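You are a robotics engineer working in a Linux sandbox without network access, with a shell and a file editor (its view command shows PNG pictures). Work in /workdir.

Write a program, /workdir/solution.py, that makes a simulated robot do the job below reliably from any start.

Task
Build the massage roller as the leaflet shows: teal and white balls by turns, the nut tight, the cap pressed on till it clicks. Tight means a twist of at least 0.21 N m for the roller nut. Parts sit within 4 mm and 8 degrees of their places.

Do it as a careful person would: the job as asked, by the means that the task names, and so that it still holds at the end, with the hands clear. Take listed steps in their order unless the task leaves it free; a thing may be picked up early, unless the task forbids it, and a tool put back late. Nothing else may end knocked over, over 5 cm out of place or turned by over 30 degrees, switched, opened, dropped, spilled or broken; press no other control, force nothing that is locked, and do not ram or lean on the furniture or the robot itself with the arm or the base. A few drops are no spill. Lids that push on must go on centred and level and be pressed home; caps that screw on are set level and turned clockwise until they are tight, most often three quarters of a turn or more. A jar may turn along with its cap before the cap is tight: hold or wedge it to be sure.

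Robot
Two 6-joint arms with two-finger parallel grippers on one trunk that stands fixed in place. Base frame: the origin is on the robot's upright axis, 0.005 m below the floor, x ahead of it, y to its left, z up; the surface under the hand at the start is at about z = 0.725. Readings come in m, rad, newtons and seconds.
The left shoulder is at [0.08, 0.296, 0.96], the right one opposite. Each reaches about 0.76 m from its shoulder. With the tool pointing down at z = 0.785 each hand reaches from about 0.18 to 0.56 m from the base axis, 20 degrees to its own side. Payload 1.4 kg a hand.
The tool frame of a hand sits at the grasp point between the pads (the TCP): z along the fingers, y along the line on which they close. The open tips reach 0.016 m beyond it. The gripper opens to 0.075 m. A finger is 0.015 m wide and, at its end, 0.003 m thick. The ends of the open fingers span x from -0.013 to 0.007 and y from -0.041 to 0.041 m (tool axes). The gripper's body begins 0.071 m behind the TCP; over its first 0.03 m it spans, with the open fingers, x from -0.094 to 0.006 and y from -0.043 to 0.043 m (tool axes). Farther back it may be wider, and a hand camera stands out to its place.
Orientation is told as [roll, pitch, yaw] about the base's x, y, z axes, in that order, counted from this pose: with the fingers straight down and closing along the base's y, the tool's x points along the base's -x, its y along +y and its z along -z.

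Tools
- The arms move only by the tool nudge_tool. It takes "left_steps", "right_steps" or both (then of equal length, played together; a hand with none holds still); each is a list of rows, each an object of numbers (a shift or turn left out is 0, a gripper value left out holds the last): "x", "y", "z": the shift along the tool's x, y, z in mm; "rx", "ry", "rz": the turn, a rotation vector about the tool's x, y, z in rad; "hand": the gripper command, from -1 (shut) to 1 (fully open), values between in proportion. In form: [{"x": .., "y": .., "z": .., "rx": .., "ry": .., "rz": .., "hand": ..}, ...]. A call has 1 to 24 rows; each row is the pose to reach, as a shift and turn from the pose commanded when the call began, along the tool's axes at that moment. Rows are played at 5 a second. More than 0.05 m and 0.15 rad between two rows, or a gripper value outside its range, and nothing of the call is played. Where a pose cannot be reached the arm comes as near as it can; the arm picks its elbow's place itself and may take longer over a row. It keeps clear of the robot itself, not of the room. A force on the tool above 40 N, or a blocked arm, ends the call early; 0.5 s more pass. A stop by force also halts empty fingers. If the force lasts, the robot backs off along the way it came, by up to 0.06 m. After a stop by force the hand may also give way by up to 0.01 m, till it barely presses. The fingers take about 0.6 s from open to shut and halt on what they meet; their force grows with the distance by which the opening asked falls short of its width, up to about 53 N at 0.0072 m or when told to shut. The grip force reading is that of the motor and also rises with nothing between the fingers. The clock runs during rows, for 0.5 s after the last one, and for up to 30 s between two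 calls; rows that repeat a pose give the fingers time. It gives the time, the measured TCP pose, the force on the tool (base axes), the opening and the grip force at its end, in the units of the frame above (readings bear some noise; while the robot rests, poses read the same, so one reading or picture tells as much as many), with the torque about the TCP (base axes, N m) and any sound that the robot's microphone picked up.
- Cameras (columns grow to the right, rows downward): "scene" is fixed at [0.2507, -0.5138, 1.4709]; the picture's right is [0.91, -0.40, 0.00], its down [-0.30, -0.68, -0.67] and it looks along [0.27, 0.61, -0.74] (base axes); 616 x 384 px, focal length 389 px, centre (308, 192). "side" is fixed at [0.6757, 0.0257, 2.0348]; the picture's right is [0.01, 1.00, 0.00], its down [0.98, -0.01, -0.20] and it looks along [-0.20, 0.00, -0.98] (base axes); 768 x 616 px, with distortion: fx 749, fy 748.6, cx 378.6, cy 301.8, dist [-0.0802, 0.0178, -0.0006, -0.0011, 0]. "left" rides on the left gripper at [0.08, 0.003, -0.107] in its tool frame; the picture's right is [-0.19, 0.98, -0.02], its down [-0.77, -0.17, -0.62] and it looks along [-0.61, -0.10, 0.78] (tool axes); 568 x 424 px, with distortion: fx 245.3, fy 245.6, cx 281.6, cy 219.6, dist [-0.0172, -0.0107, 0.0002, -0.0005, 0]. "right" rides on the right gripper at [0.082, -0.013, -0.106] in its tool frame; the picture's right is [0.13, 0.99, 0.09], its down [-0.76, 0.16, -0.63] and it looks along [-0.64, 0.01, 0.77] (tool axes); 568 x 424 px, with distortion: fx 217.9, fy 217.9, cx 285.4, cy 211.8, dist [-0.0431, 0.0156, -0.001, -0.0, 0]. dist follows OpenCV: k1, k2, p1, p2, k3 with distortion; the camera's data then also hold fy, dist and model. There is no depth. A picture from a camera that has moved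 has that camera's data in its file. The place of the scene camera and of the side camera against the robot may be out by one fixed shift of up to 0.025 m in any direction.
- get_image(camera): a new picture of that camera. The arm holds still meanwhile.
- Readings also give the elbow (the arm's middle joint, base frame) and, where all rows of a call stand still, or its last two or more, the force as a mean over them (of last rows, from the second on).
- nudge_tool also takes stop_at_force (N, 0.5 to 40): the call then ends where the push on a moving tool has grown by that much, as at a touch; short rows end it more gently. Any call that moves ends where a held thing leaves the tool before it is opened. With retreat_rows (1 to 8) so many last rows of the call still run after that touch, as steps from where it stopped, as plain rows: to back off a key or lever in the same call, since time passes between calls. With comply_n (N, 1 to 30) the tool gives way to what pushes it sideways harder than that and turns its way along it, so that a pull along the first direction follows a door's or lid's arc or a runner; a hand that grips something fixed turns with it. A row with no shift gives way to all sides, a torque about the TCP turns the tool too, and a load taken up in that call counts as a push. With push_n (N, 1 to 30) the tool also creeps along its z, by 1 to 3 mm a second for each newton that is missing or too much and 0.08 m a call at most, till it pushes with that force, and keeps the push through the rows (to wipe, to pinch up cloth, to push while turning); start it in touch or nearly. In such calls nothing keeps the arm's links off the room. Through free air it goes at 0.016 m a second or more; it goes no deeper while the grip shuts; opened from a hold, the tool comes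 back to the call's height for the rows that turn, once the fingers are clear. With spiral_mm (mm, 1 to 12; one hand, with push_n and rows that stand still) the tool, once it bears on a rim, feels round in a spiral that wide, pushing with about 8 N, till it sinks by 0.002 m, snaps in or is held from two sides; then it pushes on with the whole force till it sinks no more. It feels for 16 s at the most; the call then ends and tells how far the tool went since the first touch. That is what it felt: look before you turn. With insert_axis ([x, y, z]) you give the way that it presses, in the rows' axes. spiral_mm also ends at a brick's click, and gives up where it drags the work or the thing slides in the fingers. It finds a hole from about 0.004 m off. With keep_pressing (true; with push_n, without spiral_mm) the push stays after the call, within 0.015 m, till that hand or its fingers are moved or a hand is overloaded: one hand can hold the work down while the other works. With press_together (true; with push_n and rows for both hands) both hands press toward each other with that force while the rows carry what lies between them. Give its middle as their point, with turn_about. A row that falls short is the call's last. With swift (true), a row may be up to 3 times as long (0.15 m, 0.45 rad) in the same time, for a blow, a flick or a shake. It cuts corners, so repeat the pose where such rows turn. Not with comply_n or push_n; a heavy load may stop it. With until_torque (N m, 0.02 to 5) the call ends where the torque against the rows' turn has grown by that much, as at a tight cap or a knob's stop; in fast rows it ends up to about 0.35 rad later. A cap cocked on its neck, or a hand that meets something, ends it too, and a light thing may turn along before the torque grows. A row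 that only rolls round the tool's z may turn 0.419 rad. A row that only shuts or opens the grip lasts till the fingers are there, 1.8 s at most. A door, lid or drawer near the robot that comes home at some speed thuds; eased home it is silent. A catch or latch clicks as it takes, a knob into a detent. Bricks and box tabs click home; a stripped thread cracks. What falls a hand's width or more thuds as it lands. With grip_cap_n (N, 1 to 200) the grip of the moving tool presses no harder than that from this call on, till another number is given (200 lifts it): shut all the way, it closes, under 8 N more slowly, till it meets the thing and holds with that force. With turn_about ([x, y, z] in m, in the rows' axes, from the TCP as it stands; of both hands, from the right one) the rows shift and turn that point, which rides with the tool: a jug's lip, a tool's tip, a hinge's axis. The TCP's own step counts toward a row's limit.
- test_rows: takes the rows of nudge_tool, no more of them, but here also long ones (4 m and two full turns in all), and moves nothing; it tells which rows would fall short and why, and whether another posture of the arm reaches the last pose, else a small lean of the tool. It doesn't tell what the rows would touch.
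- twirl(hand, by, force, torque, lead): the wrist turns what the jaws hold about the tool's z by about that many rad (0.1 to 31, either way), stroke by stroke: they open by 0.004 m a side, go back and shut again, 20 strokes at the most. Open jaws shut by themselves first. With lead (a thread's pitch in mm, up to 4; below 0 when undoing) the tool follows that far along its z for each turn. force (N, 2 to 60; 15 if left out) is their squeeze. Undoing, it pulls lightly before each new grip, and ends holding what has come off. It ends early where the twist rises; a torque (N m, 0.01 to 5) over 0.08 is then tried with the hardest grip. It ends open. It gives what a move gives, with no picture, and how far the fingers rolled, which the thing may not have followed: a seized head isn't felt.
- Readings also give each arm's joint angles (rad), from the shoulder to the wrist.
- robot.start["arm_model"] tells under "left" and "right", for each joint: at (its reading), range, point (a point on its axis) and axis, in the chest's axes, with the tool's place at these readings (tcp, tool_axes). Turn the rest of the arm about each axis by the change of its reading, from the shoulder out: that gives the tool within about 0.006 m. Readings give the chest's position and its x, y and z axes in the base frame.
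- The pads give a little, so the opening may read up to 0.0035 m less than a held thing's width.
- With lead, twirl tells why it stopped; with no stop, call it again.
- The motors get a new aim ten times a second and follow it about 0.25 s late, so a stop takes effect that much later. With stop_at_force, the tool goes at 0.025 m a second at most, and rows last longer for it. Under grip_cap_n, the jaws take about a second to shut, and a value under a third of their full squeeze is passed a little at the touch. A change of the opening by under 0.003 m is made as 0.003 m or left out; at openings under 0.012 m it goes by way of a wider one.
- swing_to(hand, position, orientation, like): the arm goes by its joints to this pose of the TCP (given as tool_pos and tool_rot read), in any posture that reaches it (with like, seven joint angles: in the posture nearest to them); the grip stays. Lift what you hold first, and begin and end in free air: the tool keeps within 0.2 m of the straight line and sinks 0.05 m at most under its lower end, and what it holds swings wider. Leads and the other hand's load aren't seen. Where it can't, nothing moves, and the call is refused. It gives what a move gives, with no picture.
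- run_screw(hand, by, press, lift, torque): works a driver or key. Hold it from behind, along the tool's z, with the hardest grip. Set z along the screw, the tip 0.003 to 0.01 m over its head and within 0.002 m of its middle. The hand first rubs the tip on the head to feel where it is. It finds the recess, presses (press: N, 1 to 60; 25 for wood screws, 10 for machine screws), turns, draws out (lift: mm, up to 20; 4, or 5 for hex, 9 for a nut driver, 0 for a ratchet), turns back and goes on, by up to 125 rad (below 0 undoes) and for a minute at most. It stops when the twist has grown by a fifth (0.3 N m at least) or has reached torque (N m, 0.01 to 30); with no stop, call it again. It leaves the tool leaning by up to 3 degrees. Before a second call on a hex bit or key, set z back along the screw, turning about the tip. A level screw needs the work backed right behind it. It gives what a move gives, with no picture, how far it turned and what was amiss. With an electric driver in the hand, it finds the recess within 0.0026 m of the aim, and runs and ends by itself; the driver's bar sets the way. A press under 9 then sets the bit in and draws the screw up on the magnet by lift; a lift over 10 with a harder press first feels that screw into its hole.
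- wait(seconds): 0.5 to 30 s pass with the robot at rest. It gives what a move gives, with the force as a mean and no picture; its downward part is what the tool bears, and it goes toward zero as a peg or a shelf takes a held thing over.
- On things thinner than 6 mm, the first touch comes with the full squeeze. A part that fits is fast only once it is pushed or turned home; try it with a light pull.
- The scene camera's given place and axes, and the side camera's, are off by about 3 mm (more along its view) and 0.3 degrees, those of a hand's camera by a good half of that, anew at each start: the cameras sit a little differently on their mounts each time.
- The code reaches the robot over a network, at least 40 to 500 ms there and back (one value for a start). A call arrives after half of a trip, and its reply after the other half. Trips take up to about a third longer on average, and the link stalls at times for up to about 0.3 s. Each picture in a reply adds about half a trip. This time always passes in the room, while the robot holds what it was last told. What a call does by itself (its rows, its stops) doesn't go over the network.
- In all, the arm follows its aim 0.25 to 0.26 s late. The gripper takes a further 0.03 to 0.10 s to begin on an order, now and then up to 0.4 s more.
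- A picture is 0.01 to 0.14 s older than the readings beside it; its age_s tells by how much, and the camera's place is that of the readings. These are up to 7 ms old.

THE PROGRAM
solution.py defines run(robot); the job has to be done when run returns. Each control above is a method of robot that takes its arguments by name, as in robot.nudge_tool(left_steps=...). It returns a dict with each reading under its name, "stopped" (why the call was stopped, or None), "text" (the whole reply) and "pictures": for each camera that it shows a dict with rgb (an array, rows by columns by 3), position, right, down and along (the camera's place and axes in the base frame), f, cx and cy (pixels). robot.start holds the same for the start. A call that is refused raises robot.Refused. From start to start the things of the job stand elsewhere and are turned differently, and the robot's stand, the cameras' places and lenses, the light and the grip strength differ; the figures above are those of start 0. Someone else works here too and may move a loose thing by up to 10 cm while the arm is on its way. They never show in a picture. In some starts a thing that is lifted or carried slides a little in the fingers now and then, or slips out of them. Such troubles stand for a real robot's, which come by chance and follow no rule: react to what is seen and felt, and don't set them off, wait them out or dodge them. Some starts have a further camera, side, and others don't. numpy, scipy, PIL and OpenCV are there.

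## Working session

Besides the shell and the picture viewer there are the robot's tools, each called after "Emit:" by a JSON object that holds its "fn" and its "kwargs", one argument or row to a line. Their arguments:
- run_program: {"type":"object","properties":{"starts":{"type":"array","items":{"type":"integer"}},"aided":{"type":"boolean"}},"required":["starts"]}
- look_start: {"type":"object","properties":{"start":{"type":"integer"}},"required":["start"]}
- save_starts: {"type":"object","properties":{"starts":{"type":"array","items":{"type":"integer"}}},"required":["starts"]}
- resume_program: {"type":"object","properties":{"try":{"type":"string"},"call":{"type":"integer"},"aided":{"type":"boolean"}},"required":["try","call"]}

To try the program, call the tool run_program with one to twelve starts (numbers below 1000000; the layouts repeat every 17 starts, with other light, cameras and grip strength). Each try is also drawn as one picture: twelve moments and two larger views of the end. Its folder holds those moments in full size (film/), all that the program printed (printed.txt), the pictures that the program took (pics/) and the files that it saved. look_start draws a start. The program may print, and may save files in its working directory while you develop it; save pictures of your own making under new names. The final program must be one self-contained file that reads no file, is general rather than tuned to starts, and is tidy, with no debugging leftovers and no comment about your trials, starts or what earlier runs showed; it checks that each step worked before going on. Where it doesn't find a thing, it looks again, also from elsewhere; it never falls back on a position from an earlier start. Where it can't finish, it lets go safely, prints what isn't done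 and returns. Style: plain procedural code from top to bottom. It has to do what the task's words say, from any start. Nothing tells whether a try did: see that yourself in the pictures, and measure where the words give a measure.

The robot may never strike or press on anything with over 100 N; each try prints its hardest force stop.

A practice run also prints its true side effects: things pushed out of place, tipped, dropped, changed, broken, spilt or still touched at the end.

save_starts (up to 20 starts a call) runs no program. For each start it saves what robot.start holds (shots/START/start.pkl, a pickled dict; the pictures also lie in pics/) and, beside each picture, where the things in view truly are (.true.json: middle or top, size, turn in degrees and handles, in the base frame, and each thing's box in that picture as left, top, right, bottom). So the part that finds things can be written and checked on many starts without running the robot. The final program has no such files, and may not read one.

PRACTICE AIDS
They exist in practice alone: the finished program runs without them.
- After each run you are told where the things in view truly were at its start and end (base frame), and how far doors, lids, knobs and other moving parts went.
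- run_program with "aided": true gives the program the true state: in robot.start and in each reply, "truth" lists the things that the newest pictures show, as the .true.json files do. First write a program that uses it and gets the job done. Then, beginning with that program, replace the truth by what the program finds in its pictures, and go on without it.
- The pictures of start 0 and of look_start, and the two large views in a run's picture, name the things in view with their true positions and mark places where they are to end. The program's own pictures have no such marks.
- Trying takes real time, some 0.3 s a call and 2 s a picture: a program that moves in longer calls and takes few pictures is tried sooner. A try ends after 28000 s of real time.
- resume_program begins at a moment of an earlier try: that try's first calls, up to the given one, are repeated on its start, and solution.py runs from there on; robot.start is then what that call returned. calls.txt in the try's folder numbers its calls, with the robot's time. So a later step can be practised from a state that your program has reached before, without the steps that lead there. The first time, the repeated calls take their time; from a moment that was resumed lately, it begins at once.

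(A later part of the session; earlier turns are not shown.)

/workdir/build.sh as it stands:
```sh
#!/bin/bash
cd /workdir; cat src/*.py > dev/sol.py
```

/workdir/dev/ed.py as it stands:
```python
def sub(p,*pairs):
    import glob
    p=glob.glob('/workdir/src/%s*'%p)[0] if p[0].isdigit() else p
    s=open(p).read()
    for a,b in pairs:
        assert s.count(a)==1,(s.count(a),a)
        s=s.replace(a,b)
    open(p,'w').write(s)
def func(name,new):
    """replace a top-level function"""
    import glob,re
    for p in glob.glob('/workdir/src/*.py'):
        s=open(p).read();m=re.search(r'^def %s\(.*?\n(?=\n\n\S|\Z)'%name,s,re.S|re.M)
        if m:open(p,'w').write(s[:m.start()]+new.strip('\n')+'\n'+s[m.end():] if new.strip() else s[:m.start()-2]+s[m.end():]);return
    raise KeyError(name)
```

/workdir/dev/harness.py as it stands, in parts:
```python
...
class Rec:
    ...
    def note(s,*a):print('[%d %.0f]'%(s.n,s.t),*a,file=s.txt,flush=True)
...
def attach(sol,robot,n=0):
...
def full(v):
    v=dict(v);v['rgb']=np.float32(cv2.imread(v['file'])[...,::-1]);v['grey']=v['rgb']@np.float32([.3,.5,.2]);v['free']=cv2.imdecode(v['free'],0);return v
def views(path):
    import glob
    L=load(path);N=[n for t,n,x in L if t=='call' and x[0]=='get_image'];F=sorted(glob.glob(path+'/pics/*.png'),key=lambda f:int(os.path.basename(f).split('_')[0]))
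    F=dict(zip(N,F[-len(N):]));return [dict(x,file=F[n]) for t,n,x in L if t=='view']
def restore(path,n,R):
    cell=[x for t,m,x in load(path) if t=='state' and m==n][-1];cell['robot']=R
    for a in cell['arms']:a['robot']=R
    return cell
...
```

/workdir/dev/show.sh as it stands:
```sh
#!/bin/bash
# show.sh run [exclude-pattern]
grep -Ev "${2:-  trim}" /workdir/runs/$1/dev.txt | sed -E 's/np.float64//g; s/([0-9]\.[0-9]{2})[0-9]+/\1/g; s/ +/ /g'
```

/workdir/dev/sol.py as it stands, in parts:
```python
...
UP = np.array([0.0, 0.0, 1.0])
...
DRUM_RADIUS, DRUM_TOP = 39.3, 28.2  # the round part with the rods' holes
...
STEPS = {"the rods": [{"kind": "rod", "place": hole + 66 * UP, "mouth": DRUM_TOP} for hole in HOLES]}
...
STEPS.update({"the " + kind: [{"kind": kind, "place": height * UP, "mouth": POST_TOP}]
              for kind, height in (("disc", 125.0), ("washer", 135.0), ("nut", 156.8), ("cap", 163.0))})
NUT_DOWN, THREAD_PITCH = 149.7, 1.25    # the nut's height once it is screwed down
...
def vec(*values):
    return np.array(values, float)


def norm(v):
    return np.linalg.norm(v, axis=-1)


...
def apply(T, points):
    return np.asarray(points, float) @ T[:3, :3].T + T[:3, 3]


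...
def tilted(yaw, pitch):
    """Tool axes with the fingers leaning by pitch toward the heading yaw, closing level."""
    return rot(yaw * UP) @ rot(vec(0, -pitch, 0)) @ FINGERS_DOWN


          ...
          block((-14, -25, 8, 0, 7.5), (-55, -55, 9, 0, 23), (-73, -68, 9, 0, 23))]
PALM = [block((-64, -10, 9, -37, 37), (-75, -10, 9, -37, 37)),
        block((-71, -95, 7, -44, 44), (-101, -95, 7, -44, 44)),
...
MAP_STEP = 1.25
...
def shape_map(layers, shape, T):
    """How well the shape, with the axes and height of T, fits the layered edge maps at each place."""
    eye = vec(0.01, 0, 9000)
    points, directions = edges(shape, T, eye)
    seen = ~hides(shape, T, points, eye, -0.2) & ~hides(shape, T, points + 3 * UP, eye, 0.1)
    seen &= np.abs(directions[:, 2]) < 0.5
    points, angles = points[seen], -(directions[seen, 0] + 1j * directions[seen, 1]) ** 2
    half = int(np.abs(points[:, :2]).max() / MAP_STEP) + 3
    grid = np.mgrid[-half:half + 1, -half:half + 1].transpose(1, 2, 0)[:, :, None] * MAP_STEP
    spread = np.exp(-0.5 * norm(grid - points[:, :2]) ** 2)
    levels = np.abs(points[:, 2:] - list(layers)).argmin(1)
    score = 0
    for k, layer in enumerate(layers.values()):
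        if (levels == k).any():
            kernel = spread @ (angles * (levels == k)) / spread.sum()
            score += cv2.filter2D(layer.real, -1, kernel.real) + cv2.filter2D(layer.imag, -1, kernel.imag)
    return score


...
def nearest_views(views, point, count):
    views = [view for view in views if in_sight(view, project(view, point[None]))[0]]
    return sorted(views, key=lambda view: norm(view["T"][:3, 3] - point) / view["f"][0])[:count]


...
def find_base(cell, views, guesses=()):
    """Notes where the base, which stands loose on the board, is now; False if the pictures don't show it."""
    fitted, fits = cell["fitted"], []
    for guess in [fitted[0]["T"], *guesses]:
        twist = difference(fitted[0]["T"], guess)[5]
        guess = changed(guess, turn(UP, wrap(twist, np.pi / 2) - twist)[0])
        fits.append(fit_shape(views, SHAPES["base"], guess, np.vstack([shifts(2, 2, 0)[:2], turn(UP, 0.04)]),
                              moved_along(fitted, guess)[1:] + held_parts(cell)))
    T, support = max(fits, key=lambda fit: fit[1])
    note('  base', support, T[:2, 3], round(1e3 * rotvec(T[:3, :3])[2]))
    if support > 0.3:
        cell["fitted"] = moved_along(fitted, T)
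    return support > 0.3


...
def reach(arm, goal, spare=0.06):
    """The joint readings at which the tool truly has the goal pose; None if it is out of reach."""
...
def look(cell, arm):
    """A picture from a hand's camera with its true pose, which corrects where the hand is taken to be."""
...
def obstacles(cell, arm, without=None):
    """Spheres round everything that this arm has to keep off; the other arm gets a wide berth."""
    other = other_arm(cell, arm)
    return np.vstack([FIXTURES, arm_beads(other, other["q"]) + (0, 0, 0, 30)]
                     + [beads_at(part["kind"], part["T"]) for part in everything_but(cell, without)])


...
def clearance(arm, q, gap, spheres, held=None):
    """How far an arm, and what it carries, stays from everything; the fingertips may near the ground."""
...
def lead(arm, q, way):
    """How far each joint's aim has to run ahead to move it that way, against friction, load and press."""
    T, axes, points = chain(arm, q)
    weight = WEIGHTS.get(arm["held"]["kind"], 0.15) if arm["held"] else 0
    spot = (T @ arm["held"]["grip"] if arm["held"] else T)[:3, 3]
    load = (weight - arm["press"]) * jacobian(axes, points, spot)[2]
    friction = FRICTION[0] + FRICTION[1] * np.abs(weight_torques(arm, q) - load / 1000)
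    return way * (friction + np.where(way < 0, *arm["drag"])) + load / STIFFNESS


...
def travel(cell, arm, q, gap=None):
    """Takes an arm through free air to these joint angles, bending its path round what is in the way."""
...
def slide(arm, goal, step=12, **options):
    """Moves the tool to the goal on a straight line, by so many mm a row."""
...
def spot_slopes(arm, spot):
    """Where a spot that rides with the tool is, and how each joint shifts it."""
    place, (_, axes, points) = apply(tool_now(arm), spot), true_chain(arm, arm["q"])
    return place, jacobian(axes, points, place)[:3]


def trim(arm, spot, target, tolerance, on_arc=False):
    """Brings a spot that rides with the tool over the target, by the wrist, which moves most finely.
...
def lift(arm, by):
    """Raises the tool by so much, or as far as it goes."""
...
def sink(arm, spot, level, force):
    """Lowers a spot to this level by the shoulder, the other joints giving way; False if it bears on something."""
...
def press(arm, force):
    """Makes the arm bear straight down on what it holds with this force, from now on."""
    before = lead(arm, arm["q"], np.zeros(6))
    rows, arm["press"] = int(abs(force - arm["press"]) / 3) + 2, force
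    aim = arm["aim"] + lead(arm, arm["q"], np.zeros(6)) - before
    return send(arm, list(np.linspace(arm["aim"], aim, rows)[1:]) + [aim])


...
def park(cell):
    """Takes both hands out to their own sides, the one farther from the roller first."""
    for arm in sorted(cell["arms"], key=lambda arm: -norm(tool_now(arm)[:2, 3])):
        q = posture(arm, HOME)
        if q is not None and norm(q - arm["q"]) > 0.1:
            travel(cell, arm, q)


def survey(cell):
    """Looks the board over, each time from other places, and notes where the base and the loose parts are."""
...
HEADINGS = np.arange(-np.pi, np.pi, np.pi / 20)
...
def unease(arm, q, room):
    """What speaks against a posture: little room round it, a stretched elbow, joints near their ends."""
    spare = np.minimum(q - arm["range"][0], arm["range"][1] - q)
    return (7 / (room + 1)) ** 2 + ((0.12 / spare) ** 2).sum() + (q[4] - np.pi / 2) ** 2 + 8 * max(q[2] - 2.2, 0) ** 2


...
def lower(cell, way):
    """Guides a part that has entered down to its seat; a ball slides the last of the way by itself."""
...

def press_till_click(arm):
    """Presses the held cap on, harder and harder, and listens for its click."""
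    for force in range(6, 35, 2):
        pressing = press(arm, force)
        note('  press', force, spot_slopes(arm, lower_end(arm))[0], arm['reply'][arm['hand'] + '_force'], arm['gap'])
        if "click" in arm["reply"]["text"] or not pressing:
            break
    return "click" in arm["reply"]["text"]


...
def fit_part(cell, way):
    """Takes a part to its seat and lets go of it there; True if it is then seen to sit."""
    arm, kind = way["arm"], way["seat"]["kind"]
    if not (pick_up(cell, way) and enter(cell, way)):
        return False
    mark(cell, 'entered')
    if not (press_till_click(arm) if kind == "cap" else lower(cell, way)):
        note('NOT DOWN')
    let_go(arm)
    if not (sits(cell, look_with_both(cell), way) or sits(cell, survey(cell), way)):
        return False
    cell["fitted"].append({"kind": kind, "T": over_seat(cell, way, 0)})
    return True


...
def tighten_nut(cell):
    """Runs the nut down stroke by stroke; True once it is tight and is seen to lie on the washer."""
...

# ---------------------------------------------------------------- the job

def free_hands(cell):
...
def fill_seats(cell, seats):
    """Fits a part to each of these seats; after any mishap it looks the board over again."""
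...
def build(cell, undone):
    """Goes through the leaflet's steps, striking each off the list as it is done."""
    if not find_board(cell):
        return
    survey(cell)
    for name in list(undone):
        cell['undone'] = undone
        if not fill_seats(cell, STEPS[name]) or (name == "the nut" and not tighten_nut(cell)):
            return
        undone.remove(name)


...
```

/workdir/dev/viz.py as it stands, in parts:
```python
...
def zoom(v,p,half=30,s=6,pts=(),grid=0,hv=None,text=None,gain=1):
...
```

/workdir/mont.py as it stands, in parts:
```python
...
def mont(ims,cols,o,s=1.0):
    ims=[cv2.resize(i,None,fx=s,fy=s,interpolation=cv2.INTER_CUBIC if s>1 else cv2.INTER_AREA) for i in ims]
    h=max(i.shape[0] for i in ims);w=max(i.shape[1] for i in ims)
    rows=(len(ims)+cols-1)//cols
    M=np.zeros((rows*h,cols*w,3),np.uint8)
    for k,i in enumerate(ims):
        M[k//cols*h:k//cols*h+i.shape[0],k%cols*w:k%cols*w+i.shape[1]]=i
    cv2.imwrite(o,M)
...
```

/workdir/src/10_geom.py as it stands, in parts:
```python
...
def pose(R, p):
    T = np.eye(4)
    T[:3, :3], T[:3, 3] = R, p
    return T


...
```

```bash
cd /workdir; cat mont.py; cat > dev/t23.py <<'E'
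from viz import *
import harness as H
V=[H.full(v) for v in H.views('runs/019_start8')[-6:]]
T=pose(np.eye(3),(-12.4,9.4,165))
ims=[zoom(v,(-12,9,160),26,6,text=v['n'],hv=32,gain=1.2) for v in V[2:]]
cv2.imwrite('v/a.png',np.hstack(ims))
E
python3 dev/t23.py
```

```text
import sys,cv2,numpy as np
def mont(ims,cols,o,s=1.0):
    ims=[cv2.resize(i,None,fx=s,fy=s,interpolation=cv2.INTER_CUBIC if s>1 else cv2.INTER_AREA) for i in ims]
    h=max(i.shape[0] for i in ims);w=max(i.shape[1] for i in ims)
    rows=(len(ims)+cols-1)//cols
    M=np.zeros((rows*h,cols*w,3),np.uint8)
    for k,i in enumerate(ims):
        M[k//cols*h:k//cols*h+i.shape[0],k%cols*w:k%cols*w+i.shape[1]]=i
    cv2.imwrite(o,M)
if __name__=='__main__':
    mont([cv2.imread(f) for f in sys.argv[4:]],int(sys.argv[2]),sys.argv[1],float(sys.argv[3]))
```

View /workdir/v/a.png

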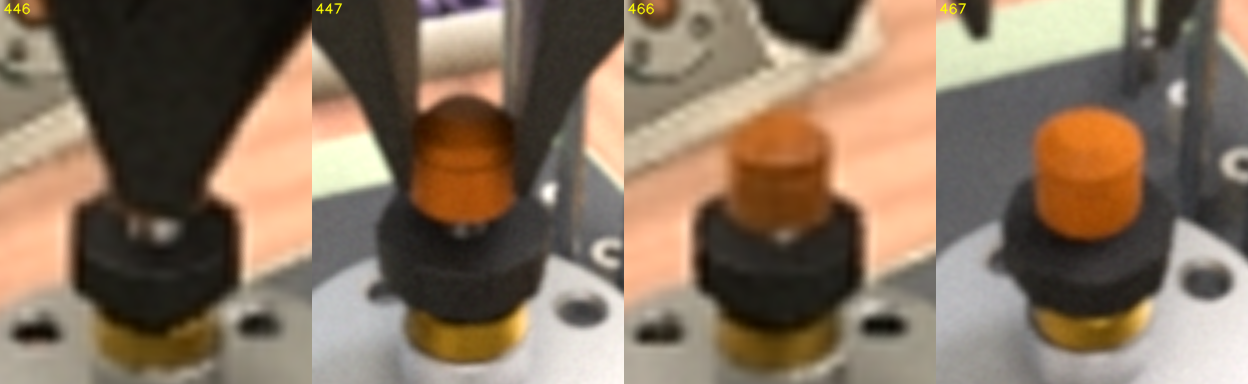

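```bash
cd /workdir; python3 - <<'E'
import sys;sys.path.insert(0,'dev')
from ed import *
sub('00',('("cap", 163.0)','("cap", 165.3)'))
sub('20',('''PALM = [block''','''FINGERTIPS = vec(6, 0, 15.5)
PALM = [block'''))
sub('35',('''    grid = np.mgrid[-half:half + 1, -half:half + 1].transpose(1, 2, 0)[:, :, None] * MAP_STEP
    spread = np.exp(-0.5 * norm(grid - points[:, :2]) ** 2)
''','''    x, y = np.exp(-0.5 * (np.arange(-half, half + 1)[:, None] * MAP_STEP - points.T[:2, None]) ** 2)
'''),('spread @ (angles * (levels == k)) / spread.sum()','(x * angles * (levels == k)) @ y.T / (x.sum(0) @ y.sum(0))'),
('''    fitted, fits = cell["fitted"], []
''','''    fitted, fits = cell["fitted"], []
    views = nearest_views(views, fitted[0]["T"][:3, 3] + DRUM_TOP * UP, 6)
'''))
sub('50',('''(T @ arm["held"]["grip"] if arm["held"] else T)[:3, 3]''','''apply(T, arm["held"]["grip"][:3, 3] if arm["held"] else FINGERTIPS)'''),
('bear straight down on what it holds with this force, from now on.','bear straight down with this force from now on, by what it holds or by its fingertips.'))
func('press_till_click','')
sub('70',('''    if not (press_till_click(arm) if kind == "cap" else lower(cell, way)):
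''','''    if not lower(cell, way):
'''),('''# ---------------------------------------------------------------- the job
''','''# ---------------------------------------------------------------- pressing the cap on

def press_till_click(arm):
    """Presses harder and harder and listens for the click."""
    clicked = False
    for force in range(5, 37, 2):
        pressing = press(arm, force)
        clicked = any(sound in arm["reply"]["text"] for sound in ("snap", "click"))
        note('  press', force, spot_slopes(arm, FINGERTIPS)[0], arm['reply'][arm['hand'] + '_force'], arm['gap'])
        if clicked or not pressing:
            break
    press(arm, 0)
    return clicked


def press_cap(cell):
    """Sets the shut fingertips on the middle of the cap and presses it home; True if it clicks."""
    park(cell)
    top, options = apply(cell["fitted"][-1]["T"], 8 * UP), []
    for arm, pitch, heading in itertools.product(cell["arms"], (0.3, 0.45, 0.6, 0.75, 0.9), HEADINGS):
        R = tilted(heading, pitch)
        q = reach(arm, pose(R, top + 25 * UP - R @ FINGERTIPS))
        room = 0 if q is None else clearance(arm, q, 1, obstacles(cell, arm))
        options += [(unease(arm, q, room) + pitch, arm, q, R)] if room > 10 else []
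    _, arm, above, R = min(options, key=lambda option: option[0], default=(0, arm, None, None))
    for _ in range(4):
        if not travel(cell, arm, above, 0):
            break
        find_base(cell, [look(cell, arm)])
        top = apply(cell["fitted"][-1]["T"], 8 * UP)
        slide(arm, pose(R, top + 8 * UP - R @ FINGERTIPS), 5)
        look(cell, arm)
        trim(arm, FINGERTIPS, top, 0.8, True)
        bears = not sink(arm, FINGERTIPS, top[2] - 7, 2)
        note('ON CAP', arm['hand'], np.arccos(-R[2, 2]), bears, spot_slopes(arm, FINGERTIPS)[0] - top)
        clicked = bears and norm((spot_slopes(arm, FINGERTIPS)[0] - top)[:2]) < 2.5 and press_till_click(arm)
        lift(arm, 25)
        if clicked:
            return True
    return False


# ---------------------------------------------------------------- the job
'''),('''        if not fill_seats(cell, STEPS[name]) or (name == "the nut" and not tighten_nut(cell)):
''','''        finish = {"the nut": tighten_nut, "the cap": press_cap}.get(name)
        if not fill_seats(cell, STEPS[name]) or (finish and not finish(cell)):
'''))
E
./build.sh; cat > solution.py <<'E'
import sys,os,resource;sys.path.insert(0,'/workdir/dev')
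import harness,sol
from sol import *
def run(robot):
    R=harness.attach(sol,robot,396);note=R.note
    cell=harness.restore('/workdir/runs/018_start8',396,R)
    o,arm=cell['arms'];cell['fitted'][0]['T']=np.eye(4);cell['fitted'].append(dict(kind='nut',T=pose(np.eye(3),149.7*UP)))
    cell['surveys']=1;arm['held']=None;lift(arm,45);note('RSS',resource.getrusage(0).ru_maxrss)
    survey(cell);note('RSS',resource.getrusage(0).ru_maxrss)
    note(fill_seats(cell,STEPS['the cap']))
    f=sol.press_till_click
    sol.press_till_click=lambda arm:[f(arm),f(arm)][0]
    note(press_cap(cell))
    park(cell)
E
```

```text
(no output)
```

Emit:
{"fn": "resume_program", "kwargs": {
  "try": "018_start8",
  "call": 396
}}

```text
start 8: the program crashed; ended at 1781 s after 543 calls; force stops 0; side effects: none; picture: runs/020_start8/film.png
truly, at the start (base frame, m): steel rod middle [0.561, 0.203, 0.782], turned -48.0 degrees; steel rod middle [0.559, 0.147, 0.782], turned -102.0 degrees; steel rod middle [0.549, 0.125, 0.782], turned -33.0 degrees; steel rod middle [0.56, 0.1, 0.782], turned 106.0 degrees; massage ball middle [0.429, -0.156, 0.742], turned 6.0 degrees; massage ball middle [0.388, -0.299, 0.734], turned -53.0 degrees; massage ball middle [0.423, 0.159, 0.742], turned -113.0 degrees; massage ball middle [0.415, -0.095, 0.742], turned 140.0 degrees; massage ball middle [0.342, 0.226, 0.742], turned -63.0 degrees; massage ball middle [0.319, -0.224, 0.742], turned 52.0 degrees; massage ball middle [0.423, 0.084, 0.742], turned -108.0 degrees; massage ball middle [0.31, -0.144, 0.742], turned 102.0 degrees; massage ball middle [0.369, 0.147, 0.742], turned -90.0 degrees; massage ball middle [0.424, 0.219, 0.742], turned -3.0 degrees; massage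 ball middle [0.327, 0.05, 0.742], turned 4.0 degrees; massage ball middle [0.32, -0.057, 0.742], turned 120.0 degrees
truly, at the end (base frame, m): steel rod middle [0.563, 0.204, 0.782], turned -48.0 degrees; steel rod middle [0.56, 0.147, 0.782], turned -102.0 degrees; steel rod middle [0.55, 0.125, 0.782], turned -33.0 degrees; steel rod middle [0.561, 0.1, 0.782], turned 106.0 degrees; massage ball middle [0.43, -0.156, 0.742], turned 6.0 degrees; massage ball middle [0.388, -0.299, 0.734], turned -53.0 degrees; massage ball middle [0.424, 0.159, 0.742], turned -113.0 degrees; massage ball middle [0.416, -0.095, 0.742], turned 140.0 degrees; massage ball middle [0.343, 0.226, 0.742], turned -63.0 degrees; massage ball middle [0.32, -0.223, 0.742], turned 52.0 degrees; massage ball middle [0.428, 0.089, 0.745], turned -97.0 degrees; massage ball middle [0.311, -0.144, 0.742], turned 102.0 degrees; massage ball middle [0.371, 0.147, 0.742], turned -90.0 degrees; massage ball middle [0.426, 0.219, 0.742], turned -3.0 degrees; massage ball middle [0.328, 0.051, 0.742], turned 4.0 degrees; massage ball middle [0.321, -0.056, 0.742], turned 120.0 degrees
Traceback (most recent call last):
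  File "solution.py", line 13, in run
    note(press_cap(cell))
         ~~~~~~~~~^^^^^^
  File "/workdir/dev/sol.py", line 1745, in press_cap
    find_base(cell, [look(cell, arm)])
    ~~~~~~~~~^^^^^^^^^^^^^^^^^^^^^^^^^
  File "/workdir/dev/sol.py", line 763, in find_base
    twist = difference(fitted[0]["T"], guess)[5]
            ~~~~~~~~~~^^^^^^^^^^^^^^^^^^^^^^^
  File "/workdir/dev/sol.py", line 119, in difference
    return np.r_[B[:3, 3] - A[:3, 3], rotvec(B[:3, :3] @ A[:3, :3].T)]
                                      ~~~~~~^^^^^^^^^^^^^^^^^^^^^^^^^
  File "/workdir/dev/sol.py", line 91, in rotvec
    return Rotation.from_matrix(R).as_rotvec()
           ~~~~~~~~~~~~~~~~~~~~^^^
  File "scipy/spatial/transform/_rotation.pyx", line 1143, in scipy.spatial.transform._rotation.Rotation.from_matrix
ValueError: Non-positive determinant (left-handed or null coordinate frame) in rotation matrix 0: [[ 0. -0.  0.]
 [-0.  0.  0.]
 [ 0.  0.  1.]].
```

```bash
cd /workdir; dev/show.sh 020_start8 | cut -c1-150
```

```text
[397 714] RSS 95744
[424 774] base 0.50 [-12.34 9.2 ] -423
[424 774] SURVEY 12 17 [('te', -153, -141, 14, (1.0), (0.8)), ('te', -101, 152, 14, (1.0), (0.79)), ('te', -141, -221, 14, (1.0), (0.79)), ('te', -48,
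[424 774] RSS 249148
[424 774] MARK part cpu 12
[424 774] PLAN ('right', 'cap', array([ -3.73, -207.95, 8.55]), (1.0), array([ 0. , 0. , 165.3]), array([ 0.3 , -0.63, 1.1 , 5. , 3.45]))
[426 790] pick 50 0.53 [-0.17 -0.06 -0.05] 119.0 False
[428 792] pick 28 0.49 [-0.05 -0.15 -0.08] 121.0 False
[433 800] pick 0 0.45 [ 0.56 -0.3 -0.2 ] 116.0 False
[434 802] gap 15.5 [-1.17 0.65 2.2 ]
[439 815] held 0.46 [ 0.6 0.79 -0.19 -2.74 3.53 -0.01] wide 0.06 [ 1. 1. -2. -19. 24. -0.] [275, 196]
[439 815] SLID 0.52 0.46 [-2.31 0.55 2.57 -0. 0.04 0. ]
[439 815] base 0.58 [-12.07 9.4 ] -416
[442 818] held 0.39 [-0.06 -0.04 0.11 -1.14 0.92 -0.01] wide 0.03 [-1. -0. 0. -3. 2. -0.] [267, 195]
[442 818] base 0.59 [-12.05 9.41] -413
[445 824] trimmed by [ 1.18 -1.62 -0.55] over 5.80 mouth [-12.24 9.3 166.44]
[447 824] held 0.41 [ 0.18 -0.37 -0.03 6.26 -1.17 -0.03] wide -0.00 [ 0. 0. 0. 7. -9. 0.] [264, 195]
[447 824] base 0.59 [-12.05 9.22] -415
[449 828] trimmed by [ 1.1 -1.21 0.07] over 6.01 mouth [-12.13 9.03 166.41]
[451 828] held 0.38 [-0.13 0.48 -0.12 -1.02 -0.14 -0.02] wide 0.01 [ 1. 0. -1. 20. -23. 0.] [264, 194]
[451 828] base 0.59 [-11.97 9.12] -415
[451 828] trimmed by [0. 0. 0.] over 5.84 mouth [-11.89 8.77 166.37]
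[451 828] sink [-11.51 9.38 172.22] -4.2 [ -0. -1. -0. -1. -10. -0.]
[452 830] sink [-11.6 8.87 170.43] 1.3 [ 0. 31. -3. 0. -0. 0.]
[453 831] sink [-12.22 8.32 165.22] 1.3 [-0. 31. -1. -1. -1. -0.]
[454 833] sink [-12.55 7.9 163.91] 1.9 [ 0. 35. -2. -1. 0. 0.]
[455 834] sink [-12.64 7.9 163.82] 2.8 [-0. 40. -1. -1. 0. -0.]
[456 835] sink [-12.51 8.02 163.63] 3.5 [-0. 44. 1. -1. 0. -0.]
[457 836] sink [-12.4 8.25 163.58] 4.3 [-0. 49. -0. 0. 0. 0.]
[457 836] RETRY [-12.4 8.25 163.58] [-11.89 8.77 166.37]
[460 839] held 0.42 [ 0.05 0.36 -0.22 -0.85 -4.7 0.07] wide 0.01 [ 0. 0. -0. 11. -13. 0.] [270, 198]
[460 839] base 0.59 [-12.1 9.35] -416
[463 842] held 0.44 [ 0.77 -0.01 -0.36 6.4 -0.19 0.09] wide -0.03 [ -1. 0. 1. -97. 104. 0.] [266, 194]
[463 842] base 0.59 [-12.04 9.06] -416
[463 842] trimmed by [0. 0. 0.] over 7.25 mouth [-12.14 9.02 166.35]
[463 842] sink [-11.61 9.31 173.6 ] -8.1 [ -5. -25. 10. -14. -13. -5.]
[464 844] sink [-13.93 9.05 168.28] 0.6 [-3. 27. -8. 0. -2. 0.]
[465 845] sink [-14.34 8.58 163.34] 0.7 [ 0. 28. -1. -0. 1. 0.]
[466 846] sink [-14.07 8.26 163.4 ] 1.6 [ 1. 33. -1. -0. 0. 0.]
[467 848] sink [-14.06 8.49 163.17] 2.3 [-0. 37. 1. -1. -0. -0.]
[468 849] sink [-13.86 8.28 163.08] 3.1 [ 1. 42. -1. -0. 0. 0.]
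[469 850] sink [-13.65 8.3 162.93] 3.7 [ 0. 45. 3. -2. 0. 0.]
[471 850] held 0.46 [-0.32 -0.13 0.1 -3.25 1.7 -0.03] wide -0.01 [ 0. -0. -0. 25. -22. 0.] [264, 193]
[471 850] entered [-1.33 -0.67 -1.99]
[471 850] RETRY [-13.47 8.34 164.35] [-12.14 9.02 166.35]
[474 853] held 0.38 [ 0.24 0.15 -0.12 2.14 2.96 -0.06] wide 0.02 [ 0. 1. -1. 27. -48. 0.] [272, 200]
[474 853] base 0.59 [-12.04 9.26] -417
[477 856] held 0.43 [ 0.18 0.1 -0.15 2.04 0.76 0.02] wide -0.00 [ 0. 0. -0. -4. 3. -0.] [265, 193]
[477 856] base 0.59 [-12.09 9.23] -416
[478 858] trimmed by [ 0.1 1.08 -1.07] over 6.66 mouth [-12.21 9.05 166.41]
[480 858] held 0.46 [-0.07 0.07 -0.05 2.77 -1.05 0.03] wide -0.00 [ 0. 0. -0. 10. -13. 0.] [267, 195]
[480 858] base 0.59 [-12.08 9.26] -417
[481 861] trimmed by [-0.55 0.52 -0.03] over 6.10 mouth [-12.21 9.16 166.42]
[481 861] sink [-11.67 9.55 172.5 ] -4.0 [ -0. -0. -1. -0. -13. 1.]
[482 862] sink [-11.71 8.48 167.08] -0.3 [ 1. 22. 1. -2. -2. 0.]
[483 863] sink [-12.18 8.2 164.97] 0.7 [-1. 28. -2. -1. -1. -0.]
[484 865] sink [-13.13 8.09 163.24] 1.4 [-1. 32. -4. 0. 0. 0.]
[485 866] sink [-12.9 7.65 163.06] 2.3 [ 1. 37. -1. -0. 1. -0.]
[487 866] held 0.47 [ 0.11 -0.41 0.06 7.84 1.01 -0.2 ] wide -0.02 [ -2. -1. 2. -102. 103. 1.] [263, 192]
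[487 866] entered [-0.64 -1.41 -2.39]
[487 866] MARK entered cpu 15
[487 866] sink [-12.86 7.75 164.03] 2.3 [ 1. 37. -1. -0. 1. -0.]
[488 868] sink [-12.58 7.24 163.8 ] 4.0 [ 1. 47. -1. -0. 0. 1.]
[489 869] REPLY nudge_tool heard: thud
[492 872] base 0.58 [-12.04 9.33] -416
[492 872] SITS cap 0.19 [0.19 1.85 0.56]
[521 935] base 0.51 [-12.08 9.59] -420
[521 935] SURVEY 13 17 [('te', -141, -221, 14, (1.0), (0.83)), ('te', -153, -141, 14, (1.0), (0.8)), ('te', -48, 165, 15, (1.0), (0.79)), ('te', -141,
[521 935] base 0.51 [-12.08 9.59] -420
[521 935] SITS cap 0.18 [ 0.58 -0.89 -0.19]
[521 935] MISHAP
[548 997] base 0.50 [-12.35 9.25] -421
[548 997] SURVEY 13 17 [('te', -141, -221, 14, (1.0), (0.82)), ('te', -48, 165, 15, (1.0), (0.81)), ('te', -153, -141, 14, (1.0), (0.8)), ('te', -101,
[548 997] MARK part cpu 38
[548 997] PLAN ('right', 'cap', array([-95.41, -93.06, 10.84]), (1.0), array([ 0. , 0. , 165.3]), array([0.45, 0.63, 1.57, 5. , 3.35]))
[550 1013] pick 50 0.55 [ 0.18 0.24 -0.14] 226.0 False
[552 1015] pick 28 0.63 [ 0.04 0.58 -0.15] 197.0 False
[554 1018] pick 0 0.57 [ 0.48 0.05 -0.37] 148.0 False
[555 1020] gap 15.7 [-1.09 -0.97 1.67]
[560 1031] held 0.39 [ 0.38 1.76 -0.49 -3.27 -1.02 0.05] wide 0.06 [ 1. 2. -1. -12. 4. 0.] [269, 177]
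[560 1031] SLID 0.45 0.39 [-2.63 0.42 3.11 0. 0.02 -0. ]
[560 1031] base 0.69 [-12.19 8.92] -424
[563 1034] held 0.43 [ 0.91 -0.1 -0.25 4.57 6.8 0. ] wide 0.00 [ 1. 1. -1. 3. -2. 0.] [267, 177]
[563 1034] base 0.68 [-12.12 8.89] -423
[565 1038] trimmed by [ 0.2 -2.5 -1.15] over 4.89 mouth [-11.97 9.27 166.34]
[567 1038] held 0.44 [-0.33 0.21 0.03 0.83 -1.07 0.05] wide 0.00 [-0. -0. 0. 6. -1. 0.] [267, 171]
[567 1038] base 0.68 [-12.11 8.8 ] -423
[567 1038] trimmed by [0. 0. 0.] over 4.22 mouth [-11.99 9.32 166.45]
[567 1038] sink [-11.36 9.28 170.67] -4.3 [ -1. -1. -1. -20. 7. 0.]
[568 1040] sink [-11.33 9.06 166.21] 0.0 [ 1. 25. 1. -0. 1. -1.]
[569 1042] sink [-11.32 9.51 166.05] 1.3 [ 0. 32. -1. 1. 2. 1.]
[570 1043] sink [-11.29 9.89 165.72] 2.3 [ 0. 39. -0. -0. 2. 0.]
[571 1044] sink [-11.47 10.56 165.66] 3.4 [-0. 45. -0. -0. 2. -0.]
[572 1046] sink [-11.42 11.45 165.67] 4.0 [ 0. 49. 4. -3. 4. 0.]
[572 1046] RETRY [-11.42 11.45 165.67] [-11.99 9.32 166.45]
[575 1048] held 0.46 [ 0.03 0.58 -0.27 1.64 -1.54 -0. ] wide -0.00 [ 0. 1. -0. 9. -2. -0.] [267, 181]
[575 1048] base 0.68 [-12.09 8.88] -424
[578 1051] held 0.49 [ 0.45 -0.01 -0.1 2.29 -1.08 -0. ] wide 0.00 [ 0. 0. -0. 7. -3. 0.] [268, 173]
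[578 1051] base 0.69 [-12.08 8.84] -424
[583 1060] trimmed by [-0.28 -0.37 -0.62] over 6.34 mouth [-12.22 9.33 166.39]
[583 1060] sink [-12.47 8.93 172.11] -4.3 [-1. -1. -0. 15. 6. -0.]
[584 1061] sink [-13.29 8.71 165.57] -0.7 [-1. 20. 1. -2. 0. -0.]
[585 1062] sink [-13.2 8.86 165.46] 0.4 [-0. 27. -1. 0. -1. -0.]
[586 1064] sink [-13.55 9.37 165.2 ] 1.3 [-1. 32. -0. -1. 1. 1.]
[587 1065] sink [-13.36 9.86 165.17] 2.2 [ 1. 38. -1. 1. 3. 0.]
[588 1066] sink [-13.07 10.53 164.79] 2.9 [ 0. 42. 1. 1. 2. -0.]
[589 1068] sink [-12.95 10.82 164.74] 3.7 [ 1. 47. -1. 0. 2. -0.]
[590 1069] sink [-12.52 11.36 164.73] 4.1 [ 0. 49. 3. -2. 2. 0.]
[590 1069] RETRY [-12.52 11.36 164.73] [-12.22 9.33 166.39]
[593 1071] held 0.46 [-0.29 0.24 -0.02 0.65 -1.27 0.01] wide 0.00 [-0. 0. -0. 2. -1. -0.] [270, 176]
[593 1071] base 0.68 [-12.08 8.99] -426
[596 1074] held 0.45 [ 0.12 -0.42 0.15 4.97 1.35 -0.02] wide 0.00 [-0. -0. 0. 7. -3. 0.] [269, 177]
[596 1074] base 0.69 [-11.99 8.9 ] -425
[597 1077] trimmed by [0.27 1.76 0.07] over 6.08 mouth [-12. 9.43 166.46]
[599 1077] held 0.45 [ 0.27 0.15 -0.09 2.45 1.49 0.02] wide -0.01 [ 0. 0. -0. 6. -3. 0.] [269, 174]
[599 1077] base 0.69 [-11.97 8.89] -425
[599 1077] trimmed by [0. 0. 0.] over 6.36 mouth [-12.02 9.24 166.42]
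[599 1077] sink [-11.35 9.54 172.79] -4.6 [ -0. -3. 1. -23. -11. 0.]
[600 1079] sink [-10.83 9.69 170.11] 0.9 [-0. 30. -2. 4. -2. 0.]
[601 1080] sink [-10.79 9.41 165.72] 0.9 [ 0. 30. 1. -1. -0. 1.]
[602 1081] sink [-10.52 9.85 165.57] 1.9 [ 0. 36. -1. 1. 2. 0.]
[603 1082] sink [-10.79 11.22 165.49] 2.9 [-2. 42. -1. 2. 2. -0.]
[604 1084] sink [-10.68 12. 165.22] 3.8 [-0. 47. -0. 1. 2. 1.]
[605 1085] sink [-10.49 12.85 164.93] 4.4 [-0. 51. 1. 1. 2. -0.]
[605 1085] RETRY [-10.49 12.85 164.93] [-12.02 9.24 166.42]
[608 1087] held 0.39 [-0.56 0.08 0.1 -4.18 1.95 0.13] wide 0.01 [ 0. -1. -0. -23. 9. 0.] [269, 176]
[608 1087] base 0.69 [-12.01 8.93] -425
[611 1090] held 0.46 [ 0.51 -0.19 -0.12 5.18 4.18 -0.02] wide 0.00 [ 0. 0. -0. 1. -2. 0.] [268, 173]
[611 1090] base 0.70 [-11.99 8.94] -425
[613 1094] trimmed by [-0.92 1.46 -0.3 ] over 5.52 mouth [-11.98 9.39 166.42]
[615 1094] held 0.42 [-0.01 -0.17 0.12 4.91 4.18 -0. ] wide 0.00 [-0. -0. 0. 5. -2. 0.] [266, 175]
[615 1094] base 0.70 [-12. 8.96] -425
[615 1094] trimmed by [0. 0. 0.] over 5.88 mouth [-12.05 9.37 166.4 ]
[615 1094] sink [-11.35 9.71 172.29] -4.2 [-1. -0. -1. 11. -1. 0.]
[616 1096] sink [-11.8 8.88 165.82] -0.7 [ 1. 21. 1. -3. -1. -0.]
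[617 1098] sink [-11.6 8.96 165.76] 0.6 [ 0. 28. -2. 1. -0. -0.]
[618 1099] sink [-11.41 9.28 165.58] 1.7 [ 0. 35. -0. 0. 1. -0.]
[619 1100] sink [-11.16 9.91 165.62] 2.7 [ 0. 41. -0. 1. 2. -0.]
[620 1102] sink [-11.01 10.78 165.3 ] 3.6 [-0. 46. -0. 2. 2. 1.]
[621 1103] sink [-10.66 11.45 165.35] 4.3 [ 1. 50. 2. -0. 3. 0.]
[621 1103] RETRY [-10.66 11.45 165.35] [-12.05 9.37 166.4 ]
[624 1105] held 0.44 [-1.24 -0.46 0.63 -2.05 -0.75 0.06] wide 0.02 [-0. -0. 0. -3. 2. -0.] [267, 180]
[624 1105] base 0.69 [-12.01 8.97] -425
[627 1108] held 0.42 [ 0.32 0.12 -0.23 -2.32 -4.45 0.04] wide 0.00 [ 1. 0. -0. 3. 2. 0.] [271, 175]
[627 1108] base 0.69 [-11.94 8.93] -425
[629 1112] trimmed by [-0.25 1.85 -0.39] over 5.90 mouth [-12.18 9.61 166.54]
[631 1112] held 0.46 [ 0.73 0.19 -0.29 2.25 3.76 0.03] wide -0.01 [ 0. 0. -0. 1. -2. 0.] [269, 161]
[631 1112] base 0.69 [-11.93 8.94] -425
[635 1120] trimmed by [-1.8 -0.09 -0.25] over 6.03 mouth [-12.1 9.48 166.46]
[637 1120] held 0.45 [-0.16 -0.23 0.18 3.87 -0.26 -0.12] wide 0.00 [-0. -0. 0. 8. -3. 0.] [270, 176]
[637 1120] base 0.69 [-11.91 8.97] -426
[640 1126] trimmed by [ 1.67 -0.3 0.13] over 6.00 mouth [-12. 9.45 166.45]
[640 1126] sink [-11.28 10.19 172.6 ] -4.3 [-1. -1. -0. 18. 7. 0.]
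[641 1127] sink [-11.51 9.88 166.22] -0.8 [ 1. 20. 2. -2. 1. -0.]
[642 1128] sink [-11.48 10.28 166.08] 0.5 [-1. 28. -1. 0. -0. 1.]
[643 1129] sink [-10.98 10.32 165.96] 1.6 [ 1. 34. -0. 1. 0. -1.]
[644 1131] sink [-10.8 10.95 166.02] 2.9 [ 0. 42. -1. 2. 3. 1.]
[645 1132] sink [-10.82 12.03 165.9 ] 4.0 [-1. 49. -1. 2. 1. -1.]
[645 1132] RETRY [-10.82 12.03 165.9 ] [-12. 9.45 166.45]
[648 1134] held 0.47 [ 0.05 0.09 -0.1 -2.33 1.29 0.13] wide -0.01 [-0. -0. 0. -6. 2. -0.] [267, 166]
[648 1134] base 0.68 [-11.96 8.99] -424
[651 1137] held 0.48 [ 0.07 0.13 -0.1 2.2 4.26 -0.08] wide -0.00 [ 0. 0. -0. 2. -1. 0.] [267, 164]
[651 1137] base 0.64 [-12.31 9.16] -425
[656 1146] trimmed by [0.29 2.68 0.33] over 5.65 mouth [-12.13 9.85 166.67]
[658 1146] held 0.45 [ 0.18 0.07 -0.03 3.07 1.89 -0.01] wide 0.00 [ 0. 0. -0. 5. -2. 0.] [270, 173]
[658 1146] base 0.70 [-11.94 8.92] -420
[659 1149] trimmed by [ 0.52 -0.48 -0.01] over 6.49 mouth [-12.07 9.57 166.53]
[659 1149] sink [-11.21 10.19 173.02] -4.2 [ 1. -1. -1. 0. 10. -1.]
[660 1150] sink [-11.84 9.67 166.03] -0.9 [ 1. 20. 1. -2. 2. -0.]
[661 1151] sink [-12. 10.1 165.81] 0.4 [-2. 27. -1. 0. -2. 0.]
[662 1153] sink [-11.4 10.07 165.62] 1.2 [ 1. 32. 1. -1. 0. 1.]
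[663 1154] sink [-11.35 10.53 165.65] 2.3 [ 1. 38. -1. 1. 3. -0.]
[664 1155] sink [-11.49 11.72 165.64] 3.2 [-1. 44. 1. 1. 2. 0.]
[665 1156] sink [-11.36 12.44 165.59] 4.2 [ 0. 50. -2. 2. 3. -0.]
[665 1156] RETRY [-11.36 12.44 165.59] [-12.07 9.57 166.53]
[666 1159] MISHAP
[667 1163] SET DOWN [[ 0.8 -0.6 0.02 -124.31]
 [ 0.6 0.8 -0.01 7.37]
 [ -0.02 0.02 1. 8.22]
 [ 0. 0. 0. 1. ]]
[671 1175] sink [-124.46 7.42 11.43] -0.8 [ -7. 15. 12. -14. -13. -13.]
[672 1176] sink [-125.95 5.91 7.62] -0.1 [-0. 19. -0. -1. -1. 1.]
[702 1237] base 0.50 [-12.25 9.56] -420
[702 1237] SURVEY 13 17 [('te', -101, 152, 15, (1.0), (0.82)), ('te', -48, 165, 15, (1.0), (0.81)), ('te', -153, -141, 14, (1.0), (0.81)), ('te', -141
[702 1237] MARK part cpu 55
[702 1237] PLAN ('left', 'cap', array([-129.8 , 0.39, 10.71]), (1.0), array([ 0. , 0. , 165.3]), array([ 0.3 , -1.41, -0.16, 5. , 3.1 ]))
[704 1253] pick 50 0.65 [ 0.02 -0.86 -0.13] 182.0 False
[706 1256] pick 28 0.63 [-0.11 0.19 -0.2 ] 173.0 False
[718 1275] pick 0 0.60 [-0.82 -0.77 -0.13] 132.0 False
[719 1277] gap 0.0 [-13.74 8.38 5.12]
[721 1282] MISHAP
[749 1340] base 0.50 [-12.35 9.51] -420
[749 1340] SURVEY 13 17 [('te', -153, -141, 14, (1.0), (0.82)), ('te', -141, -221, 14, (1.0), (0.81)), ('te', -141, 54, 15, (1.0), (0.81)), ('te', -48
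[749 1340] MARK part cpu 67
[749 1340] PLAN ('left', 'cap', array([-158.68, -17.53, 10.69]), (1.0), array([ 0. , 0. , 165.3]), array([ 0.3 , -1.1 , -0.31, 5. , 3.32]))
[751 1356] pick 50 0.64 [ 0.6 -0.45 -0.14] 150.0 True
[753 1359] pick 28 0.58 [ 0.34 -0.09 -0.13] 148.0 True
[765 1378] pick 0 0.60 [-0.16 0.05 -0.24] 127.0 False
[766 1380] gap 0.0 [-17.95 -0.99 5.81]
[768 1385] MISHAP
[796 1444] base 0.51 [-12.2 9.57] -424
[796 1444] SURVEY 13 17 [('te', -48, 165, 15, (1.0), (0.8)), ('te', -153, -141, 14, (1.0), (0.8)), ('te', -141, -221, 14, (1.0), (0.79)), ('te', -141,
[796 1444] MARK part cpu 79
[796 1444] PLAN None
[796 1444] MISHAP
[823 1507] base 0.57 [-12.15 9.49] -419
[823 1507] SURVEY 13 17 [('te', -141, -221, 14, (1.0), (0.81)), ('te', -153, -141, 14, (1.0), (0.8)), ('te', -101, 152, 15, (1.0), (0.8)), ('te', -141
[823 1507] MARK part cpu 92
[823 1507] PLAN None
[823 1507] MISHAP
[850 1569] base 0.52 [-11.91 9.55] -417
[850 1569] SURVEY 13 17 [('te', -141, -221, 14, (1.0), (0.83)), ('te', -153, -141, 14, (1.0), (0.8)), ('te', -141, 54, 15, (1.0), (0.78)), ('te', -101
[850 1569] MARK part cpu 111
[850 1569] PLAN None
[850 1569] MISHAP
[877 1639] base 0.46 [-12.29 9.43] -412
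[877 1639] SURVEY 13 16 [('te', -141, -221, 14, (1.0), (0.81)), ('te', -153, -141, 14, (1.0), (0.8)), ('te', -141, 54, 14, (1.0), (0.8)), ('te', -101,
[877 1639] MARK part cpu 121
[877 1639] PLAN None
[877 1639] MISHAP
[904 1704] base 0.45 [-11.92 9.34] -409
[904 1704] SURVEY 13 14 [('te', -153, -141, 14, (1.0), (0.83)), ('te', -141, -221, 14, (1.0), (0.8)), ('te', -101, 152, 14, (1.0), (0.77)), ('te', -14
[904 1704] False
[906 1726] base 0.0 [-11.92 9.34] -409
[913 1737] sink [-21.08 14.18 165.38] 0.7 [ -1. 22. -41. -35. 58. -1.]
[914 1738] sink [-23.61 13.5 162.3 ] 5.3 [ -0. 48. -40. 32. 11. 2.]
[914 1738] ON CAP left 0.30 True [-11.69 4.16 4.6 ]
[917 1744] base 0.43 [-11.22 13.43] -417
[924 1756] sink [-15.76 14.58 165.81] 0.3 [ 0. 22. -40. -10. 57. -0.]
[925 1757] sink [-16.72 14.24 165.23] 4.0 [ -0. 44. -23. 19. 4. 1.]
[925 1757] ON CAP left 0.30 True [-5.5 0.81 7.53]
[928 1762] base 0.68 [-11.1 14.04] -418
[935 1774] sink [-18.35 13.75 166.12] -0.6 [ -9. 19. -36. -17. 75. -0.]
[936 1775] sink [-19.42 13.07 165.5 ] 3.0 [ -1. 40. -21. 17. 4. -0.]
[936 1775] ON CAP left 0.30 True [-8.32 -0.97 7.8 ]
```

```bash
cd /workdir; cat > dev/t23.py <<'E'
from viz import *
import harness as H
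V={v['n']:v for v in H.views('runs/020_start8')}
L=[(426,(-3.7,-208,8)),(428,(-3.7,-208,8)),(433,(-3.7,-208,8)),(441,(-11,10,180)),(442,(-11,10,180)),(486,(-12,9,170)),(487,(-12,9,170)),
(550,(-95,-93,8)),(552,(-95,-93,8)),(554,(-95,-93,8)),(566,(-11,9,178)),(567,(-11,9,178)),(706,(-130,0,8)),(718,(-130,0,8)),(753,(-158,-17,8)),(765,(-158,-17,8))]
mont([zoom(H.full(V[n]),p,22,5,text=n,gain=1.3) for n,p in L],6,'v/a.png')
E
python3 dev/t23.py; dev/show.sh 020_start8 xxx | grep -E '^\[(70[6-9]|71[0-9]) '
```

```text
[706 1256] pick 28 0.63 [-0.11 0.19 -0.2 ] 173.0 False
[706 1256] trim [5.91 2.64] [ 4.71 6.36 -51.37 1. 9.24 -7.94]
[707 1258] trim [ 8.34 -7.92] [ 2.79 0.65 -46.94 9.94 18.49 -0.54]
[708 1259] trim [ 8.43 -9.82] [ 0.79 -0.44 -42.07 5.89 -5.3 0.03]
[709 1261] trim [ 11.26 -13.31] [ 0.36 0.25 -42.49 -5.48 -1.39 -0.18]
[710 1263] trim [ 12.17 -12.67] [ 2.37 7.5 -19.31 -33.66 -21.35 -0.95]
[712 1267] trim [ 11.56 -10.64] [ 14.38 26.47 -66.58 -17.53 -3.5 -8.78]
[713 1268] trim [ 10.63 -12.34] [ 4.59 12.88 -27.95 -23.62 -0.38 -0. ]
[714 1270] trim [ 10.91 -12.52] [ 0.8 11.99 -26.33 -30.37 -29.95 0.07]
[715 1272] trim [ 11.38 -12.68] [ 3.74 14.24 -31.96 -29.68 -26.5 0.94]
[716 1273] trim [ 11.57 -12.92] [ 4.77 9.7 -22.34 -40.73 -21.29 0.55]
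[718 1275] pick 0 0.60 [-0.82 -0.77 -0.13] 132.0 False
[719 1277] gap 0.0 [-13.74 8.38 5.12]
```

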